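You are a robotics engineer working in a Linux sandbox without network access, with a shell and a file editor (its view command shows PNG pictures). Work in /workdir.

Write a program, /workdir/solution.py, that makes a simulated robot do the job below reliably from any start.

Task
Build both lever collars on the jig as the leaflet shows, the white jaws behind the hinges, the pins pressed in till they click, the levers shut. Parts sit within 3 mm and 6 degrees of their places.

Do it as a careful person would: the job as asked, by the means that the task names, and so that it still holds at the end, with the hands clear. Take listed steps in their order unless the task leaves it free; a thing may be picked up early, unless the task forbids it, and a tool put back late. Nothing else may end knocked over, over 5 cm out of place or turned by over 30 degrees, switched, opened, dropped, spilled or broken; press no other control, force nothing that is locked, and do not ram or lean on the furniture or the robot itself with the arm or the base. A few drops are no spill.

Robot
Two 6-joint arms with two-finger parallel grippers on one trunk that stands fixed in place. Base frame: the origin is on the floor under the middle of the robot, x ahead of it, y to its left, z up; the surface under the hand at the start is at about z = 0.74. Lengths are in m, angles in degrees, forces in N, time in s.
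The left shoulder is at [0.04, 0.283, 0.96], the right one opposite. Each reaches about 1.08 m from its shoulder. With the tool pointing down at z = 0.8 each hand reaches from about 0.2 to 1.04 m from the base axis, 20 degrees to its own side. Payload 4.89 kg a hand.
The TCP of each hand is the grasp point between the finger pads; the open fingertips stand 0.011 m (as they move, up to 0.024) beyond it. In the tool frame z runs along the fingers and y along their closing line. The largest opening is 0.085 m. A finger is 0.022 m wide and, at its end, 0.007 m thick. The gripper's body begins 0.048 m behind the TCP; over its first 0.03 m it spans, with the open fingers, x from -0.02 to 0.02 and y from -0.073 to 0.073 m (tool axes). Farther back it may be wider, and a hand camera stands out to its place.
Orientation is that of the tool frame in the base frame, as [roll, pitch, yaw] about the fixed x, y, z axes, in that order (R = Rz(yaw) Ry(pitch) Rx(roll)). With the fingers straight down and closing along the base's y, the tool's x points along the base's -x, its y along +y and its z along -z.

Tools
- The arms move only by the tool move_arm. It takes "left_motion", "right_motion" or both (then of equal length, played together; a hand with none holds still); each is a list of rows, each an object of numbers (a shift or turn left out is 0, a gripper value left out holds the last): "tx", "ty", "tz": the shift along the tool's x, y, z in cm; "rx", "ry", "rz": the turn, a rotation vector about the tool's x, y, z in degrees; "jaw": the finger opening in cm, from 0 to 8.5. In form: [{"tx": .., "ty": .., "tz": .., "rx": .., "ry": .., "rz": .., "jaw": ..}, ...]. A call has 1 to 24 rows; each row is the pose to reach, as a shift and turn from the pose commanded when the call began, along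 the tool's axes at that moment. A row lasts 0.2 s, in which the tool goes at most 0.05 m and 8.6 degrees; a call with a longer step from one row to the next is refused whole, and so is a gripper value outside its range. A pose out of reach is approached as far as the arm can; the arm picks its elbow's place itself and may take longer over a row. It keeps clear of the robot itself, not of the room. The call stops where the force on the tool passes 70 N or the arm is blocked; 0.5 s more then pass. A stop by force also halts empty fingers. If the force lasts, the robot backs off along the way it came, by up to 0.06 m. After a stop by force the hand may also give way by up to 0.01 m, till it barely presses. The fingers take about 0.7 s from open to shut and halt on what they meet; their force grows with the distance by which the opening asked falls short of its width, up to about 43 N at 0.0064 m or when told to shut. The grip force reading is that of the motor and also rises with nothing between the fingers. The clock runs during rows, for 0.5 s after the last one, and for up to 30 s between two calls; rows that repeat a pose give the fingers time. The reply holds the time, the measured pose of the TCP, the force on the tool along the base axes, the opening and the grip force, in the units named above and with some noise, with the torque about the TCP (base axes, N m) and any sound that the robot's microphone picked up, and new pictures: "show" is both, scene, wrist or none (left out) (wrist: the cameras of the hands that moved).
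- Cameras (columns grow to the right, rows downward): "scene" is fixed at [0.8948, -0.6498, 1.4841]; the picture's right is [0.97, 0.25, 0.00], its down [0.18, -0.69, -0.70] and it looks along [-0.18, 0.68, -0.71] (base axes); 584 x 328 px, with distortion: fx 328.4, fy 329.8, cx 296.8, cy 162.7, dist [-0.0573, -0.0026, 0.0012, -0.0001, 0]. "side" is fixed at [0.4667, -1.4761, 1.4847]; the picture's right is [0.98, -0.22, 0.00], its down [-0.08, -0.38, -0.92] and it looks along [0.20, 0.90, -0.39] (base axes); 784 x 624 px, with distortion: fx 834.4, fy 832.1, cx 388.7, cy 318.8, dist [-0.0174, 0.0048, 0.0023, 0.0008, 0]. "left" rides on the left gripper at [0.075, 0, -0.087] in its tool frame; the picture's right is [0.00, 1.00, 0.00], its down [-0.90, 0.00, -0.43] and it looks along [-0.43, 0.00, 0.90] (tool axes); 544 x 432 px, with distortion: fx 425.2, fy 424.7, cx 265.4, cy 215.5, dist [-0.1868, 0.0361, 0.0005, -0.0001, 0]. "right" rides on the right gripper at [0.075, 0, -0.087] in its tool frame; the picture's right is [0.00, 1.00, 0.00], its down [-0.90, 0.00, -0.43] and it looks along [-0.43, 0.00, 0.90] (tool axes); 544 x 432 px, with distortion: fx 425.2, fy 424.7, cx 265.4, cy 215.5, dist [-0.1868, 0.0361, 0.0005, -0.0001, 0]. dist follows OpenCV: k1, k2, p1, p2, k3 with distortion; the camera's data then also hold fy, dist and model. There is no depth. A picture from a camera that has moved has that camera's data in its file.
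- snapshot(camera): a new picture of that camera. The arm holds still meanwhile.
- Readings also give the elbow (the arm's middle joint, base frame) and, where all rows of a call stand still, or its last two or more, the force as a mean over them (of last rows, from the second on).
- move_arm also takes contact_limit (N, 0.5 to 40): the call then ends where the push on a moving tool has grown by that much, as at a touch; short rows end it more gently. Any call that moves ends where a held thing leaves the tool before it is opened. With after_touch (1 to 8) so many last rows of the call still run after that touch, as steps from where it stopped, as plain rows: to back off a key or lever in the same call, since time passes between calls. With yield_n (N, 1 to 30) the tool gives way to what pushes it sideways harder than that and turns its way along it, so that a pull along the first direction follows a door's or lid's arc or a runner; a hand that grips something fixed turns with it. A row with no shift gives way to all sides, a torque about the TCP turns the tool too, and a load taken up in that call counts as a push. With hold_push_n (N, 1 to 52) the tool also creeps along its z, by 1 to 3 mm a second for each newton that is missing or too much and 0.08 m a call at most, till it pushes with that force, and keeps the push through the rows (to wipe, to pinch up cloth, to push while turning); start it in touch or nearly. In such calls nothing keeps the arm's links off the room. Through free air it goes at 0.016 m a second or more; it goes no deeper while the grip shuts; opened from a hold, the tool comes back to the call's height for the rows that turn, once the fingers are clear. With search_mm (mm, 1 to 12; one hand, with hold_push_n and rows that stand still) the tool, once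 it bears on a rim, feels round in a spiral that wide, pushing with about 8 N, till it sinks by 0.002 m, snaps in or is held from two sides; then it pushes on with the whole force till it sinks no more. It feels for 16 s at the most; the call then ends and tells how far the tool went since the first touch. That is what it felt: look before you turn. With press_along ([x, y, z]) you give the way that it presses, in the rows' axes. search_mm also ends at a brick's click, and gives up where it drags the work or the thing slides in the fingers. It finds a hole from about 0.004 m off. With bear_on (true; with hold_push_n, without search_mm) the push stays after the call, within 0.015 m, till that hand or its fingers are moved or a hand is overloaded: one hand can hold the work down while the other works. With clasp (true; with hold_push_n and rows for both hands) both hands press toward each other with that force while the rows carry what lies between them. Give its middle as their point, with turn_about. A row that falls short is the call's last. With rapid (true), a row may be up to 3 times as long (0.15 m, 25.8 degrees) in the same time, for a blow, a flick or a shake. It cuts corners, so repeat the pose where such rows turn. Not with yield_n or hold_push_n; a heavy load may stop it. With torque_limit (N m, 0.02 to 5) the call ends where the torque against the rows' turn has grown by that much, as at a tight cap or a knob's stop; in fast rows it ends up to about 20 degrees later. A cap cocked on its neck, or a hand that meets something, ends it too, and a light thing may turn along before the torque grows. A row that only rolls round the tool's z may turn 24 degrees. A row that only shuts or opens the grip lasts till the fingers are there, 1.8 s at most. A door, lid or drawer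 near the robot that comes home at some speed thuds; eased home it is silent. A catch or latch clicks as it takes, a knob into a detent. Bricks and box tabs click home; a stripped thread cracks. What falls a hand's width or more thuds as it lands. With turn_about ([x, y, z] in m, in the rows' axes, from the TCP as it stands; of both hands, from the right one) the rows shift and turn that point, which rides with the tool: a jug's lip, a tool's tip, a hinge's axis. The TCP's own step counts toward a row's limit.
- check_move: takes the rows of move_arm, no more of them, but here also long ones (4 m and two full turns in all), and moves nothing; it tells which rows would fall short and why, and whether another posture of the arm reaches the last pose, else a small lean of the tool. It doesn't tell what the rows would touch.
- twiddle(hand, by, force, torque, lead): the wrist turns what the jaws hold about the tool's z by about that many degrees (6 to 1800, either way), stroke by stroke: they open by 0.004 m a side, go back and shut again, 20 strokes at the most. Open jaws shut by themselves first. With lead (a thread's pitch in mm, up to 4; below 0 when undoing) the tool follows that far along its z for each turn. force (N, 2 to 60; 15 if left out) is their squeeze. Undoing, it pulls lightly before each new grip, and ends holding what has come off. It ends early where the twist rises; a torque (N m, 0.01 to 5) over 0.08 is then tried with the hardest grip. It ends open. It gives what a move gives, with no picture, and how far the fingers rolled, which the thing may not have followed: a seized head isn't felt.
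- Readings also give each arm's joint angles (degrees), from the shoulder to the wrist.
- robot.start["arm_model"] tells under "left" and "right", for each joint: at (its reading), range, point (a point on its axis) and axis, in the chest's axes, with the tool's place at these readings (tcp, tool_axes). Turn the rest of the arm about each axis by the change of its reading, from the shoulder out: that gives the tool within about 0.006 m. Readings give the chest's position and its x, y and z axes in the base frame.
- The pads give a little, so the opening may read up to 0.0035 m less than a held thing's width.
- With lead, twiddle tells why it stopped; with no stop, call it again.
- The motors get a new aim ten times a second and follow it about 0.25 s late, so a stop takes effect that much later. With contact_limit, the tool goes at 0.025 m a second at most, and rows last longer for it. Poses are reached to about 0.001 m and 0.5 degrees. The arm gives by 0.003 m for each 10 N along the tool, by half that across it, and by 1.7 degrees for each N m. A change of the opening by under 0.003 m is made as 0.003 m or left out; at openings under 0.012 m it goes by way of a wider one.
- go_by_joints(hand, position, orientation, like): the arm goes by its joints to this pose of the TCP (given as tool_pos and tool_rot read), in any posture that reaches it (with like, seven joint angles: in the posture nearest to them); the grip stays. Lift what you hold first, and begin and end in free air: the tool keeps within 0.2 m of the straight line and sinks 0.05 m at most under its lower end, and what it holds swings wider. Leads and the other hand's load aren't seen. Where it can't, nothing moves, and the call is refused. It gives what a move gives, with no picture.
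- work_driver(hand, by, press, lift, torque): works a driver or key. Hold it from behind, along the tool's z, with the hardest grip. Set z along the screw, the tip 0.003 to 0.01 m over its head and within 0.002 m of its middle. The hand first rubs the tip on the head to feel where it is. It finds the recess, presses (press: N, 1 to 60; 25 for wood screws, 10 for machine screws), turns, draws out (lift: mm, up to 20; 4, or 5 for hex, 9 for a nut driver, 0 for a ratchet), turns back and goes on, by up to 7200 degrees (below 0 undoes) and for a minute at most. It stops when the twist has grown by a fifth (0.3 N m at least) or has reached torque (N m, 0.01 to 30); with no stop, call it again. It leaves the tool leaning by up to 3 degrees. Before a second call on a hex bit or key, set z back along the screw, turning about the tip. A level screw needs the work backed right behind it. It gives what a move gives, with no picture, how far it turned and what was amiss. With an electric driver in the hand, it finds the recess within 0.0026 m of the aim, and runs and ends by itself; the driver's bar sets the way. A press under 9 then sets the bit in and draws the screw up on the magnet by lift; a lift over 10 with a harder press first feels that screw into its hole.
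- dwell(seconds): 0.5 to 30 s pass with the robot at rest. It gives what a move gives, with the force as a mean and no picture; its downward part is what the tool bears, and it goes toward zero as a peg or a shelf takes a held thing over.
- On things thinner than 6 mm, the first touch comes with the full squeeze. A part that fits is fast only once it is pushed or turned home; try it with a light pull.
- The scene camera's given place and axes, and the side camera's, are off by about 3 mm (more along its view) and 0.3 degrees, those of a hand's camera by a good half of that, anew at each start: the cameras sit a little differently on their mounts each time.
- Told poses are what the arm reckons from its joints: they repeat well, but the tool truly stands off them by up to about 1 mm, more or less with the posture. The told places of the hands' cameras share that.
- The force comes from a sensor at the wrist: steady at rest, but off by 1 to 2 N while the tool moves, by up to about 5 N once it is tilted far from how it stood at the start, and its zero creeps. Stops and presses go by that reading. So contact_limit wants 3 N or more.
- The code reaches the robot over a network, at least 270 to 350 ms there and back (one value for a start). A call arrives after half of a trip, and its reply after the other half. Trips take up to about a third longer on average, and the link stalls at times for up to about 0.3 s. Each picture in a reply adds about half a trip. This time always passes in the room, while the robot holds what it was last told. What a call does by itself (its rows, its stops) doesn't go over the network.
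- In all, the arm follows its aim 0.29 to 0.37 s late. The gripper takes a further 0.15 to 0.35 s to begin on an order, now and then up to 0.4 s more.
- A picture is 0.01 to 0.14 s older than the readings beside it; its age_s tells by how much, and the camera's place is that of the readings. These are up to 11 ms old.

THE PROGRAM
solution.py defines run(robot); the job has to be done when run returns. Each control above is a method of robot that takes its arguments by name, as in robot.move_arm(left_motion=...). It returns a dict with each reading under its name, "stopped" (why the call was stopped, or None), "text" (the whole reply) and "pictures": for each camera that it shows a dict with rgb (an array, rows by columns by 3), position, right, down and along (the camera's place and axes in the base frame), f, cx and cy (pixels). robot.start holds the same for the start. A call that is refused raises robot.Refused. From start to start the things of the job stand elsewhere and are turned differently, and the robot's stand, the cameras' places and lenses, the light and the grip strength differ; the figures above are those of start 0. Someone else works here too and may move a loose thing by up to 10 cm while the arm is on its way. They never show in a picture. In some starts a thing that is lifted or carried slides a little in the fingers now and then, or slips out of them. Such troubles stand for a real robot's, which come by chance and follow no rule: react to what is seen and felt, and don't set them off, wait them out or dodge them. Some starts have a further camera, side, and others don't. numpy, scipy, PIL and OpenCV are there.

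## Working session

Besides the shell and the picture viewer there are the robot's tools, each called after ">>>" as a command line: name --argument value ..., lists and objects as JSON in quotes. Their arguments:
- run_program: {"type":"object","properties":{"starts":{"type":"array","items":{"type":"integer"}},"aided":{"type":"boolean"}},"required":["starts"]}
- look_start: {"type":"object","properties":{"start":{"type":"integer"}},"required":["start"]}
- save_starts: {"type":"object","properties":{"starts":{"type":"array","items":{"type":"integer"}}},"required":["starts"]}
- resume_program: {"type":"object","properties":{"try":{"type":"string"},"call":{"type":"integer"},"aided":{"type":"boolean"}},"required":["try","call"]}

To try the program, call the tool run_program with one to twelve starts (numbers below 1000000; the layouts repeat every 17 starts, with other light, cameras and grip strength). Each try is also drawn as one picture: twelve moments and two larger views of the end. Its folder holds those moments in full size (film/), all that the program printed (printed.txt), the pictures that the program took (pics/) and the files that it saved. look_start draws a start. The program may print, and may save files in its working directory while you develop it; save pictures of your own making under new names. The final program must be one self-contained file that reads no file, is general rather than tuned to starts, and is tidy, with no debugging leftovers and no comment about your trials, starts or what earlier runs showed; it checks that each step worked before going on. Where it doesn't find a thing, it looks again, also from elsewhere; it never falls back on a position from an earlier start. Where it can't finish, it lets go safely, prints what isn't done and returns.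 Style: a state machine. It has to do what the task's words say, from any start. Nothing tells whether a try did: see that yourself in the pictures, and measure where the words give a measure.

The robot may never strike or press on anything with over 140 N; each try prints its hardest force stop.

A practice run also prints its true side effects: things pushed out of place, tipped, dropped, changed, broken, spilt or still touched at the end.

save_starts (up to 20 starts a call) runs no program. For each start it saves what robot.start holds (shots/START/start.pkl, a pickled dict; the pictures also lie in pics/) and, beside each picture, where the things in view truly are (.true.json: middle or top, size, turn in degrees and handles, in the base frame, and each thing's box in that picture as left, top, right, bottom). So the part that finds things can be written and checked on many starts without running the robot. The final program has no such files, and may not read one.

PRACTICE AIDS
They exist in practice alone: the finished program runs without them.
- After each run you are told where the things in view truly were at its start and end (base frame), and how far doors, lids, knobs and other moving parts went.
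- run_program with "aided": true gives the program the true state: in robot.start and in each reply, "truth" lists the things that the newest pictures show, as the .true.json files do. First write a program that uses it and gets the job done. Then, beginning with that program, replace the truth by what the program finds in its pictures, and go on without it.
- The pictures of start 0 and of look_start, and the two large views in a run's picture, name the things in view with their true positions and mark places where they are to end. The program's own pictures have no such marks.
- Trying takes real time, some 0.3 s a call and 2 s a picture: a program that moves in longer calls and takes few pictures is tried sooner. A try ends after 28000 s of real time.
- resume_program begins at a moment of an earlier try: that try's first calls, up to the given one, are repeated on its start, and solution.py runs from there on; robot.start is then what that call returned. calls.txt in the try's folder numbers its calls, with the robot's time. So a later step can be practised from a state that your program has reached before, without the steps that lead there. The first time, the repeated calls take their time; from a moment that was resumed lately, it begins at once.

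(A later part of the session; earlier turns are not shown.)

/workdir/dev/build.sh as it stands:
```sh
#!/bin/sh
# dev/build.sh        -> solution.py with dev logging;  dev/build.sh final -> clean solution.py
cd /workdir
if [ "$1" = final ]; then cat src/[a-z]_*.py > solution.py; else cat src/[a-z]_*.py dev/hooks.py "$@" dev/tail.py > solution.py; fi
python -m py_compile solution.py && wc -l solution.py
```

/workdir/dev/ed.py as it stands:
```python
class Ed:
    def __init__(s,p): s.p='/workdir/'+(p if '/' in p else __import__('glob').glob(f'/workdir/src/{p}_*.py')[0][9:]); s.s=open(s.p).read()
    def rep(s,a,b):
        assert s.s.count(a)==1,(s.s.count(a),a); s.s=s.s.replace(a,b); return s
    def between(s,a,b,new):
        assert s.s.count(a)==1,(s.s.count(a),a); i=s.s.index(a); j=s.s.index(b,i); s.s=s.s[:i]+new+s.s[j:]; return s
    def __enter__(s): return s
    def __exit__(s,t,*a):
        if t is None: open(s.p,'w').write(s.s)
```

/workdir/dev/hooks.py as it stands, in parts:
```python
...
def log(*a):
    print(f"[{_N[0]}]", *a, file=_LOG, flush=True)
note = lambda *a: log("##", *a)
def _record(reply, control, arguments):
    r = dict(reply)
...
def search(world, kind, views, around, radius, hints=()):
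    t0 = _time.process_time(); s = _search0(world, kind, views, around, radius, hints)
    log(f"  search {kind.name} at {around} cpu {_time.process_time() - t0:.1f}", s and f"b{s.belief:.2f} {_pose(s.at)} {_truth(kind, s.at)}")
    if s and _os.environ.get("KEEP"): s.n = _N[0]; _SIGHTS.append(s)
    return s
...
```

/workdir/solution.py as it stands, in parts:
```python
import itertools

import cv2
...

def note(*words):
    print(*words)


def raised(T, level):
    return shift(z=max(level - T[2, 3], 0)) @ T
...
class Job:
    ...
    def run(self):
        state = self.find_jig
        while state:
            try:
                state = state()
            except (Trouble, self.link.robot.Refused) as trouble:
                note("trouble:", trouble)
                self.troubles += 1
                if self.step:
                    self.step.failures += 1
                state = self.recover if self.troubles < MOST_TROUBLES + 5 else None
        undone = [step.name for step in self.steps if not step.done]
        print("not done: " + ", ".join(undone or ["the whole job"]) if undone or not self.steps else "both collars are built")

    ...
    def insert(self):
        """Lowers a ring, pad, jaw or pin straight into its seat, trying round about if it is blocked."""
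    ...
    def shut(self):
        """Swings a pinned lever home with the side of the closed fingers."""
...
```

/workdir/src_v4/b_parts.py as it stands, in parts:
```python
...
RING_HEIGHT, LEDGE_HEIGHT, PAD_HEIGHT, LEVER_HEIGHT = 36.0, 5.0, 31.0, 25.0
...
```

```bash
cd /workdir && sed -n 60,209p src/a_geometry.py; sed -n 1,41p src/b_parts.py; sed -n 53,236p src/b_parts.py
```

```text
    """Distance and angle between two poses."""
    v = difference(A, B)
    return np.linalg.norm(v[:3]), np.linalg.norm(v[3:])


def angle_between(a, b):
    return np.degrees(np.arccos(np.clip(unit(a) @ unit(b), -1, 1)))


def heading(v):
    return np.degrees(np.arctan2(v[1], v[0]))


def plumb(T):
    """The pose without its tilt."""
    return pose(T[:3, 3]) @ turn(Z, heading(T[:3, 0]))


def wrap(angle):
    return (angle + 180.0) % 360.0 - 180.0


def circle(radius, n=20, phase=0.0):
    a = np.radians(phase + np.arange(n) * 360.0 / n)
    return radius * np.c_[np.cos(a), np.sin(a)]


def octagon(apothem):
    return circle(apothem / np.cos(np.pi / 8), 8, -22.5)


def rectangle(x0, x1, y0, y1):
    return np.array([(x0, y0), (x1, y0), (x1, y1), (x0, y1)], float)


class Solid:
    """A convex prism or frustum between two heights, made of one stuff."""

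    def __init__(self, stuff, foot, z0, z1, top=None, smooth=False, place=None):
        foot = np.asarray(foot, float)
        top = foot if top is None else np.asarray(top, float)
        n = len(foot)
        i, j = np.arange(n), (np.arange(n) + 1) % n
        corners = np.r_[np.c_[foot, np.full(n, z0)], np.c_[top, np.full(n, z1)]]
        if place is not None:
            corners = apply(place, corners)
        sides = np.cross(corners[j] - corners[i], corners[n + i] - corners[i])
        cap = np.cross(corners[1] - corners[0], corners[2] - corners[1])
        normals = unit(np.r_[sides, [cap, cap]])
        on_face = corners[np.r_[i, 0, n]]
        normals *= np.sign(np.sum(normals * (on_face - corners.mean(0)), 1))[:, None]
        self.stuff, self.corners, self.normals = stuff, corners, normals
        self.offsets = np.sum(normals * on_face, 1)
        self.edges = np.r_[np.c_[i, j], np.c_[n + i, n + j], np.c_[j, n + j]]
        self.edge_faces = np.r_[np.c_[i, np.full(n, n)], np.c_[i, np.full(n, n + 1)], np.c_[i, j]]
        self.edge_smooth = np.r_[np.zeros(2 * n, bool), np.full(n, smooth)]


def cylinder(stuff, radius, z0, z1, top_radius=None, at=(0, 0), n=20):
    wider = 2 / (1 + np.cos(np.pi / n))
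    top = None if top_radius is None else circle(top_radius * wider, n) + at
    return Solid(stuff, circle(radius * wider, n) + at, z0, z1, top, smooth=True)


def bore(radius, at, z, side=1):
    """The rim of a hole in a face that looks up (side 1) or down (side -1)."""
    rim = np.c_[circle(radius * 1.006, 20) + at, np.full(20, z)]
    return rim, side * Z


class Shape:
    """A union of convex solids, with lines drawn on it, that can cast rays and list its edges."""

    def __init__(self, solids, lines=()):
        self.solids = solids
        width = max(len(s.normals) for s in solids)
        self.normals = np.array([np.resize(s.normals, (width, 3)) for s in solids])
        self.offsets = np.array([np.resize(s.offsets, width) for s in solids])
        self.stuffs = np.array([s.stuff for s in solids])
        self.corners = np.concatenate([s.corners for s in solids])
        self.middles = np.array([s.corners.mean(0) for s in solids])
        self.radii = np.array([np.linalg.norm(s.corners - s.corners.mean(0), axis=1).max() for s in solids])
        ends = [s.corners[s.edges] for s in solids]
        faces = [s.normals[s.edge_faces] for s in solids]
        smooth = [s.edge_smooth for s in solids]
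        solid_edges = sum(map(len, ends))
        for loop, normal in lines:
            ends.append(np.stack([loop, np.roll(loop, -1, 0)], 1))
            faces.append(np.tile(normal, (len(loop), 2, 1)))
            smooth.append(np.zeros(len(loop), bool))
        self.ends, self.faces, self.smooth = map(np.concatenate, (ends, faces, smooth))
        self.drawn = np.arange(len(self.ends)) >= solid_edges

    def cast(self, origin, rays):
        """For each unit ray: the distance to the first hit, the stuff there (0: none) and its normal."""
        depth, stuff, normal = np.full(len(rays), np.inf), np.zeros(len(rays), int), np.zeros((len(rays), 3))
        to_middle = self.middles - origin
        near = np.sum(to_middle ** 2, 1) - (rays @ to_middle.T) ** 2 < self.radii ** 2
        for k in np.flatnonzero(near.any(0)):
            rows = np.flatnonzero(near[:, k])
            slope = rays[rows] @ self.normals[k].T
            t = (self.offsets[k] - self.normals[k] @ origin) / np.where(np.abs(slope) < 1e-9, 1e-9, slope)
            entering = np.where(slope <= -1e-9, t, -np.inf)
            face = entering.argmax(1)
            enter, leave = entering.max(1), np.where(slope > -1e-9, t, np.inf).min(1)
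            hit = (enter < leave) & (enter > 0) & (enter < depth[rows])
            depth[rows[hit]], stuff[rows[hit]] = enter[hit], self.stuffs[k]
            normal[rows[hit]] = self.normals[k][face[hit]]
        return depth, stuff, normal

    def gap(self, points):
        """How far each point lies outside the shape at least (below 0: inside)."""
        return np.min([(points @ s.normals.T - s.offsets).max(1) for s in self.solids], 0)

    def skin(self, spacing):
        """Points on all edges and faces, about that far apart."""
        points = []
        for s in self.solids:
            n = len(s.corners) // 2
            for t in np.linspace(0, 1, int(np.linalg.norm(s.corners[n] - s.corners[0]) / spacing) + 2):
                loop = s.corners[:n] * (1 - t) + s.corners[n:] * t
                for a, b in zip(loop, np.roll(loop, -1, 0)):
                    points.append(np.linspace(a, b, int(np.linalg.norm(b - a) / spacing) + 1, endpoint=False))
        return np.concatenate(points)


class Thing:
    """A shape at a pose."""

    def __init__(self, shape, at):
        self.shape, self.at = shape, at

    def cast(self, origin, rays):
        depth, stuff, normal = self.shape.cast(apply(inv(self.at), origin), rays @ self.at[:3, :3])
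        return depth, stuff, normal @ self.at[:3, :3].T

    def gap(self, points):
        return self.shape.gap(apply(inv(self.at), points))


def cast(things, origin, rays):
    """The first hits of rays among several things: distance, stuff, normal, index of the thing."""
    depth, stuff = np.full(len(rays), np.inf), np.zeros(len(rays), int)
    normal, which = np.zeros((len(rays), 3)), np.full(len(rays), -1)
    for k, thing in enumerate(things):
        d, s, n = thing.cast(origin, rays)
        nearer = d < depth
        depth[nearer], stuff[nearer], normal[nearer], which[nearer] = d[nearer], s[nearer], n[nearer], k
    return depth, stuff, normal, which


# ----------------------------------------------------------------------------
# The shapes of the things of the job and of the gripper.
# ----------------------------------------------------------------------------

ORANGE, BLUE, WOOD, BLACK, WHITE, STEEL, PALE, FINGER = range(1, 9)
FEATURELESS = (STEEL, FINGER)

TABLE, BOARD_THICKNESS, JIG_THICKNESS, RIB_HEIGHT = 740.0, 12.0, 14.0, 5.0
RING_HEIGHT, LEDGE_HEIGHT, PAD_HEIGHT, LEVER_HEIGHT = 36.0, 5.0, 31.0, 25.0
PIN_LENGTH, HEAD_HEIGHT, HOLDER_HEIGHT = 44.0, 8.5, 29.5
HINGE = shift(46.5)                                      # in the ring's frame
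SLOTS = [turn(Z, a) @ shift(28.6, 0, LEDGE_HEIGHT) for a in (0, 180, 90, -90)]
BOSSES = [shift(8, y) @ turn(Z, 180) for y in (65, -50)]  # in the jig's frame
JIG_ON_BOARD = shift(-38, 0, JIG_THICKNESS)
WALL = 670.0                                             # to the left of the board's middle
GROUND_GAP = 0.7                                         # under the fingertips, in a low grip
RACKS, HOLDERS = (-86, -26), ((50, -200), (50, -270))    # in the board's frame
RACK_PLACES = [shift(x, -170 - 50 * k) for x in RACKS for k in range(4)]


def ring_shape(outer=37.5, thin=32.4, thick=25.8, foot=0.0, top=35.8, ledge=4.8, lug=9.5, end=54.5):
    def wall(a, b):
        return np.array([(a, -a), (b, -b), (b, b), (a, a)]) * (1, np.tan(np.pi / 8))
    solids = [Solid(ORANGE, wall(thick if k % 2 else thin, outer), foot, top, place=turn(Z, 45 * k)) for k in range(8)]
    solids += [Solid(ORANGE, wall(thick, thin), foot, ledge, place=turn(Z, 90 * k)) for k in range(4)]
    solids += [Solid(ORANGE, rectangle(outer, end, -lug, lug), z0, z1) for z0, z1 in ((foot, 4.7), (31.1, top))]
    return Shape(solids, [bore(3.3, HINGE[:2, 3], z) for z in (4.7, top)])


def lever_shape(foot=0.5, top=24.4, radius=7.4):
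    outer = [(5.1, 5), (2, 20.9), (-21.9, 41.8), (-33, 56.6)]
    inner = [(-2.7, 5), (-5.4, 17.9), (-26.7, 37.7), (-36.9, 53.9)]
    arm = [Solid(BLACK, [outer[k], outer[k + 1], inner[k + 1], inner[k]], foot, top) for k in range(3)]
    return Shape([cylinder(BLACK, radius, foot, top)] + arm, [bore(3.3, (0, 0), top), bore(3.3, (0, 0), foot, -1)])


def pad_shape(stuff, half=3.4, back=12.4, front=9.3, foot=0.5, top=30.5):
    return Shape([Solid(stuff, [(-half, -front), (half, -back), (half, back), (-half, front)], foot, top)])


def board_shape(gap=4.7, rail=9.4, height=12.0, near=-145.0, far=-345.0):
    rails = [Solid(WOOD, rectangle(x + s * gap, x + s * rail, far, near), 0, height) for x in RACKS for s in (-1, 1)]
    holders = [cylinder(WOOD, 9, 0, HOLDER_HEIGHT, at=at) for at in HOLDERS]
    return Shape([Solid(PALE, rectangle(-140, 140, -360, 360), -BOARD_THICKNESS, 0)] + rails + holders,
                 [bore(3.3, at, HOLDER_HEIGHT) for at in HOLDERS])


def fingertip(opening):
    """How far the fingertips stand beyond the TCP."""
    return np.sqrt(57.5 ** 2 - (opening / 2 - 5.5) ** 2) - 33


def finger_shape(opening):
    """The two finger pads as the camera sees them, in the tool's frame."""
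    h, t = opening / 2, fingertip(opening) - 0.8
    corner = circle(4.9, 12)[:4] + (6.1, t - 4.9)
    profile = np.r_[[(11, t - 36)], corner, corner[::-1] * (-1, 1), [(-11, t - 36)]]
    return Shape([Solid(FINGER, profile, s * (h + 0.2), s * (h + 6.8), place=turn(X, 90)) for s in (1, -1)])


def gripper_boxes(opening):
    """Boxes (low and high corner) that hold the gripper, in the tool's frame.  The first two are the pads."""
    h, t = opening / 2, fingertip(opening)
    finger = [((-11, h, t - 38), (11, h + 7, t)),
              ((-9, h + 7, t - 38), (9, h + 13.5, t - 6)),
              ((-20, h, t - 60), (20, h + 31, t - 38)),
              ((-20, min(h, 8), t - 72), (20, min(h + 46, 73), min(t - 54, -44 if h > 8 else 0)))]
    return np.array(mirrored(finger) + [((-20, -73, -110), (20, 73, -46)), ((-38, -44, -170), (38, 44, -60)),
                                        ((38, -23, -125), (106, 23, -76))], float)


def mirrored(boxes):
    """The boxes of one finger, each followed by that of the other."""
    return [np.sort(np.array(box) * (1, side, 1), 0) for box in boxes for side in (1, -1)]


def box_shape(stuff, boxes):
    return Shape([Solid(stuff, rectangle(a[0], b[0], a[1], b[1]), a[2], b[2]) for a, b in boxes])


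def spread_over(low, high, counts):
    """A grid of points in a box."""
    return np.array(list(itertools.product(*map(np.linspace, low, high, counts))))


def box_skin(boxes, spacing, edges_only=False):
    """Points on the faces, or only the edges, of boxes."""
    points = []
    for low, high in boxes:
        grid = spread_over(low, high, np.ceil((high - low) / spacing).astype(int) + 1)
        points.append(grid[(np.isclose(grid, low) | np.isclose(grid, high)).sum(1) > edges_only])
    return np.concatenate(points)


class Gripper:
    """Points on the gripper for all openings from `narrow` to `wide`: dense on the fingers, sparse on the rest."""

    def __init__(self, narrow, wide):
        both = np.stack([gripper_boxes(narrow), gripper_boxes(wide)])
        swept = np.stack([both[:, :, 0].min(0), both[:, :, 1].max(0)], 1)
        self.fingers, self.body = box_skin(swept[:4], 4.0, edges_only=True), box_skin(swept[4:], 15.0)


def carried(poses, points):
    """The points at each of many poses."""
    poses = np.asarray(poses, np.float32)
    return np.asarray(points, np.float32) @ poses[..., :3, :3].swapaxes(-1, -2) + poses[..., None, :3, 3]


class Grip:
    """One way to take a part between the fingers.

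    `contacts` are the points on which the pads may bear, `closing` is the line along which they close.
    The fingers come from `toward`, tilted about that line, reach `depths` beyond the contacts' middle and
    stand `slides` beside it.  An `exact` grip is good enough to fit the part with; in it the camera should
    have a free view of the part's origin.
    """

    def __init__(self, shape, contacts, closing, tilts, depths, slides=(0,), toward=-Z, slack=10.0, exact=False):
        self.contacts, self.closing, self.exact, self.skin = contacts, unit(closing), exact, shape.skin(4.0)
        along = contacts @ self.closing
        self.width = np.ptp(along)
        self.opening = min(self.width + slack, 85.0)
        self.gripper = Gripper(self.width, self.opening)
        self.middle = contacts.mean(0) + self.closing * (along.min() + self.width / 2 - along.mean())
        self.far_side = along > self.middle @ self.closing
        tools = []
        for tilt, side, depth, slide in itertools.product(tilts, (1, -1), depths, slides):
            ahead, across = turn(self.closing, tilt)[:3, :3] @ toward, side * self.closing
            tools.append(pose(self.middle, np.c_[cross(across, ahead), across, ahead])
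                         @ shift(slide, 0, depth - fingertip(self.width)))
        self.nominal = np.array(tools)

    def lifted(self, at, rise):
        """The grasps from above on a part at this pose that must be raised to clear the ground, raised so."""
        up = at[2, :3] - self.closing * (self.closing @ at[2, :3])
        tools = self.nominal[(self.nominal[:, :3, 2] @ at[2, :3] < -0.3) & (up @ up > 0.8)]
        lift = rise(carried(at @ tools, self.gripper.fingers)) + GROUND_GAP
        tools[:, :3, 3] += lift[:, None] * up / max(up @ up, 0.8)
        return tools[lift > 0]

    def rated(self, tools):
        """Those of the tool poses (in the part's frame) that hold the part and don't run into it, and a cost for each."""
        back = np.linalg.inv(tools)
        x, _, z = np.moveaxis(carried(back, self.contacts), -1, 0)
        within = np.minimum(11 - np.abs(x), fingertip(self.width) - z)
        sides = [within[:, side] for side in (self.far_side, ~self.far_side)]
        hold = np.minimum(*[np.clip(side / 3, 0, 1).mean(1) for side in sides])
        good = np.flatnonzero(np.minimum(*[side.max(1) for side in sides]) > 1.7)
        points = carried(back[good], self.skin)
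        for low, high in gripper_boxes(self.width + 2.4):
            free = ~((points > low) & (points < high)).all(-1).any(-1)
            good, points = good[free], points[free]
        blind = self.exact & (back[:, 0, 3] < -25) & (self.width < 30)
        costs = 4 * (1 - hold) + 0.03 * np.abs(x.mean(1)) + 0.02 * z.mean(1) + 6 * blind
        return tools[good], costs[good]


class Kind:
    """A sort of part.

    `downs` are its directions that point down where it rests on a level top, the likely ones first;
    `alike` are the turns that map it onto itself, `rivals` those that nearly do.
    """

    def __init__(self, name, shape, downs=(-Z,), grips=(), alike=(), rivals=(), likely=None):
        self.name, self.shape, self.stuff, self.grips = name, shape, shape.stuffs[0], grips
        self.alike, self.rivals, self.likely = [np.eye(4), *alike], rivals, likely or len(downs)
        self.downs, self.skin = unit(downs), shape.skin(4.0)
        self.middle = (shape.corners.min(0) + shape.corners.max(0)) / 2
        self.radius = np.linalg.norm(shape.corners - self.middle, axis=1).max()
        self.rests = [self.laid(np.eye(4), down) for down in self.downs]
        self.rests = [shift(*-apply(rest, self.middle)[:2]) @ rest for rest in self.rests]

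    def laid(self, at, down, level=0.0):
        """The pose nearest to `at` in which the part rests on that level with `down` downward."""
        now = unit(at[:3, :3] @ down)
        axis = cross(now, -Z) if abs(now[2]) < 1 - 1e-9 else X
        middle = apply(at, self.middle)
        at = pose(middle) @ turn(axis, angle_between(now, -Z)) @ pose(-middle) @ at
        return shift(z=level - apply(at, self.shape.corners)[:, 2].min()) @ at


def flat(angle):
    """The level direction at that heading."""
    return turn(Z, angle)[:3, 0]


def ring_kind():
    shape = ring_shape()
    faces = spread_over((-37.5, -6, 18), (37.5, 6, 30), (2, 3, 4))
    tilts = [*range(-40, 41, 10), *range(-135, -49, 15), *range(60, 136, 15)]
    grips = [Grip(shape, apply(turn(Z, a), faces), flat(a), tilts, (12, 8), exact=True) for a in (45, 90, 135)]
    return Kind("ring", shape, [-Z] + [flat(a) for a in range(90, 271, 45)], grips,
                rivals=[turn(Z, a) for a in range(45, 360, 45)], likely=1)


def lever_kind():
    shape = lever_shape()
    tail, arm = shift(-24.3, 39.7) @ turn(Z, 124.5), shift(-1.7, 19.4) @ turn(Z, 138)
    around = range(-180, 180, 15)
    grips = [Grip(shape, apply(tail, spread_over((3, -3, 12), (17, 3, 23), (4, 2, 4))), tail[:3, 1],
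                  range(-40, 41, 10), (9, 6, 3), (0, -3, 3), slack=7, exact=True),
             Grip(shape, apply(arm, spread_over((8, -3.5, 10), (22, 3.5, 22), (4, 2, 4))), arm[:3, 1],
                  range(-30, 31, 15), (9, 5)),
             Grip(shape, apply(arm, spread_over((2, -2, 0), (16, 2, 25), (4, 3, 2))), Z,
                  around, (6,), (0, -6, 6), toward=arm[:3, 1])]
    for angle in (118, 130, 134):
        ends = [-7.5 * flat(angle)[:2], (-33, 56.6), (-36.9, 53.9)]
        grips.append(Grip(shape, np.array([(*end, z) for end in ends for z in np.linspace(5, 20, 11)]), flat(angle),
                          around, (8,), (0, -5, 5), slack=12))
    return Kind("lever", shape, [-Z, flat(-152), flat(44.5), Z], grips, likely=3)


def pad_kind(name, stuff):
    shape = pad_shape(stuff)
    centre = shift(z=PAD_HEIGHT / 2)
    grips = [Grip(shape, spread_over((-3.3, -7, 19), (3.3, 7, 29), (2, 3, 5)), X,
                  range(-40, 41, 10), (8.5, 6, 3.5), slack=9, exact=True),
             Grip(shape, spread_over((-3, -12.3, 9), (3, 12.3, 22), (3, 2, 6)), Y,
                  range(-165, 166, 15), (6, 0), (0, -4, 4, -8, 8)),
             Grip(shape, spread_over((-3, -7, 0), (3, 7, PAD_HEIGHT), (3, 3, 2)), Z, (0, 180), (5,), toward=X)]
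    return Kind(name, shape, [-Z, X, -X], grips, alike=[centre @ turn(X, 180) @ inv(centre)], rivals=[turn(Z, 180)])
```

```bash
cd /workdir && python3 - <<'EOF'
import sys, re
sys.path.insert(0,'/workdir/dev')
from ed import Ed
with Ed('a') as e:
    e.rep('import itertools\n','''"""Builds two lever collars on a jig: rings, white jaws, pads, levers, pins, and then the levers shut.

The things are found by fitting their known shapes to the hand cameras' pictures.  Parts are set in with
guarded moves, and each step is checked by sight, touch or sound.  The state machine is `Job`:

    find_jig > survey > locate > choose > plan > approach > pick > insert | slide_in | align | set_down
    > check > verdict > press > square > choose ... > shut > check ... > inspect > finish

Whatever goes wrong leads to `recover`, which frees the hand, and from there back to `locate`.
"""

import itertools
''')
with Ed('h') as e:
    e.rep('''def note(*words):
    print(*words)


''','')
    e.s=e.s.replace('note("','print("').replace('note(f"','print(f"')
    e.rep("except (Trouble, self.link.robot.Refused) as trouble:","except (Trouble, ValueError, self.link.robot.Refused) as trouble:")
with Ed('dev/hooks.py') as e:
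    e.rep('note = lambda *a: log("##", *a)\n','''import builtins as _b
def print(*a, **k):
    if "file" in k or a[0].startswith(("both", "not done")): _b.print(*a, **k)
    else: log("##", *a)
''')
EOF
cat dev/tail.py; dev/build.sh final; python - <<'EOF'
import ast,re,collections
src=open('/workdir/solution.py').read(); t=ast.parse(src)
names=[n.name for n in ast.walk(t) if isinstance(n,(ast.FunctionDef,ast.ClassDef))]
for n in t.body:
    if isinstance(n,ast.Assign):
        names+=[x.id for x in ast.walk(n.targets[0]) if isinstance(x,ast.Name)]
attrs={x.attr for n in ast.walk(t) if isinstance(n,(ast.Assign,ast.AugAssign)) for tg in (n.targets if isinstance(n,ast.Assign) else [n.target]) for x in ast.walk(tg) if isinstance(x,ast.Attribute) and isinstance(x.ctx,ast.Store)}
loads=collections.Counter([x.attr for x in ast.walk(t) if isinstance(x,ast.Attribute) and isinstance(x.ctx,ast.Load)]+[x.id for x in ast.walk(t) if isinstance(x,ast.Name) and isinstance(x.ctx,ast.Load)])
print('unused',[n for n in set(names)|attrs if not loads[n]])
print('longest',sorted(((len(l),i+1) for i,l in enumerate(src.split('\n'))),reverse=True)[:8])
print([l.strip() for l in src.split('\n') if re.search(r'truth|open\(|pickle|debug|trial|start \d|run \d|TODO|print\(',l)])
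EOF
python -m pyflakes solution.py 2>&1 | head
```

```text
_run0 = run
def run(robot):
    import traceback, time
    t0 = time.process_time()
    try:
        _run0(robot)
    except Exception:
        log('CRASH', traceback.format_exc()); print('crash logged')
    log('cpu', round(time.process_time() - t0, 1))
2046 solution.py
unused ['LEVER_HEIGHT']
longest [(136, 1077), (130, 1092), (129, 1630), (128, 1754), (128, 1672), (127, 1604), (127, 1282), (126, 1534)]
['print("trouble:", trouble)', 'print("not done: " + ", ".join(undone or ["the whole job"]) if undone or not self.steps else "both collars are built")', 'print(f"a {part.kind.name} can\'t be found")', 'print("step:", step.name)', 'print("amiss:", step.name)']
python3.13: No module named pyflakes
```

```bash
cd /workdir && python3 - <<'EOF'
import sys, re
sys.path.insert(0,'/workdir/dev')
from ed import Ed
with Ed('b') as e:
    e.rep("RING_HEIGHT, LEDGE_HEIGHT, PAD_HEIGHT, LEVER_HEIGHT = 36.0, 5.0, 31.0, 25.0","RING_HEIGHT, LEDGE_HEIGHT, PAD_HEIGHT = 36.0, 5.0, 31.0")
EOF
dev/build.sh final; awk 'length>120{print FILENAME":"FNR": "$0}' src/*.py; grep -n "scenes\b\|doubt\|\.count\b\|start=" src/c_vision.py src/f_find.py | cut -c1-150
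```

```text
2046 solution.py
src/b_parts.py:155:         """Those of the tool poses (in the part's frame) that hold the part and don't run into it, and a cost for each."""
src/c_vision.py:23:         self.balanced = cv2.GaussianBlur(self.rgb, (0, 0), 0.8) / white * (white.mean() / np.clip(white.mean(), 120, 200))
src/c_vision.py:132:         self.part = (np.arange(count.sum()) - np.repeat(np.cumsum(count) - count, count) + 0.5) / np.repeat(count, count)
src/c_vision.py:139:         rays = np.r_[unit(points - eye), view.rays(pixels - 0.7 * across, camera), view.rays(pixels + 0.7 * across, camera)]
src/c_vision.py:188:         self.trust = peak[rows, best] * np.clip((merit[rows, best] - 0.08) / 0.35, 0, 1) * np.clip(top / 2.5 - 0.3, 0, 1)
src/c_vision.py:228:         return np.concatenate([np.sum((scenes[k][0].project(e.points(scenes[k][2][n]), scenes[k][1]) - e.found) * e.across, 1)
src/d_arm.py:100:         rows = [dict(zip(("tx", "ty", "tz", "rx", "ry", "rz"), map(float, difference(self.aim, T) / (10, 10, 10, 1, 1, 1))))
src/f_find.py:104:             self.field = -gradient(view.likeness(kind.stuff) * (1 - cv2.dilate(covered, np.ones((5, 5), np.uint8))), blur)
src/f_find.py:117:         x, y = (np.clip(pixels[:, k] + offsets[:, k, None] + 0.5, 0, self.view.size[k] - 1).astype(np.int32) for k in (0, 1))
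src/f_find.py:155:         votes = sum((c.votes(Thing(kind.shape, at), middle, shifts) for c in clues if c.any_near(middle + shifts.mean(0), 1.5 * reach)),
src/f_find.py:170:         at_rest = [best_shifted(pose(spot) @ turn(Z, yaw) @ rest, shifts) for spot, shifts in places for yaw in range(0, 360, 10)]
src/f_find.py:231:         if 40 < min(width, length) < 160 and max(width, length) < 290 and 400 < centre[0] < 1050 and abs(centre[1]) < 600:
src/g_plan.py:101:             tools += [grip.lifted(rest, lambda points: -points[..., 2].min(-1)) for rest in self.kind.rests[:self.kind.likely]]
src/g_plan.py:117:         """For each grasp: the least cost from taking the part so to its seat, with up to two stops, and the first stop."""
src/h_job.py:106:         print("not done: " + ", ".join(undone or ["the whole job"]) if undone or not self.steps else "both collars are built")
src/h_job.py:159:         for lane in sorted(axes[0, 0] + np.array([-LANE, LANE]), key=lambda x: abs(x - end[0]) + 0.1 * abs(x - start[0])):
src/h_job.py:199:             hand, tool = vantage(hands or self.hands, self.world, np.reshape(points, (-1, 3)), distance, [*earlier, *views])
src/h_job.py:222:             sighting = self.sight(part, views, (2, 2, 0.4, 0.05, 0.05, 0.5 if part is jig else 4), reaches=(12, 7, 4, 2.5, 2))
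src/h_job.py:292:             views[hand] = [view for x, y in places for view in self.views_of(apply(world.board.at, (x, y, 0)), 320, 2, [hand])]
src/h_job.py:302:         for kind, count, home in ((RING, 2, (0, 290)), (LEVER, 2, (0, 290)), (JAW, 2, (-56, -245)), (PAD, 6, (-56, -245)),
src/h_job.py:318:         best = max((Sighting(kind, at, views, self.world.things(), spread, (5, 3, 2)) for kind in kinds), key=lambda s: s.belief)
src/h_job.py:360:         for centre, distance in [(last, far), (last, 0.75 * far)] + [(p, far) for p in around + board if world.in_work_area(p)]:
src/h_job.py:423:         views, spread = [self.hand.look()], (2, 2, 0.3, 0.2, 0.2, 0.05 if part.kind is PIN and part.at[2, 2] > 0.99 else 4)
src/h_job.py:442:         low = leg.grip.opening < 25 and np.min(fingers[:, 2] - self.world.level(fingers)) < 1.5    # then the ground is felt for
src/c_vision.py:192:    """Finds the numbers v for which scenes(v) best explains the edges in the pictures.
src/c_vision.py:194:    scenes(v) lists (view, camera pose, things to fit, other things that may hide them).
src/c_vision.py:198:    def __init__(self, scenes, spread, reaches=(6, 4, 2.5, 2), start=None, spacing=4.0):
src/c_vision.py:201:        self.scenes, self.doubt = scenes, spread
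src/c_vision.py:204:            for k, (view, camera, things, others) in enumerate(scenes(self.v)):
src/c_vision.py:221:        self.doubt = np.sqrt(np.diag(np.linalg.inv(self.information)))
src/c_vision.py:223:        self.count = len(self.agree)
src/c_vision.py:224:        self.score = float(self.agree.sum() / max(self.count, 15))
src/c_vision.py:227:        scenes = self.scenes(v)
src/c_vision.py:228:        return np.concatenate([np.sum((scenes[k][0].project(e.points(scenes[k][2][n]), scenes[k][1]) - e.found) * e.across, 1)
src/f_find.py:253:    def scenes(v):
src/f_find.py:258:    fit = Fit(scenes, (1.8, 1.8, 3, 0.2, 0.2, 0.2, 5, 5, 2, 2), (12, 8, 5, 3, 2))
```

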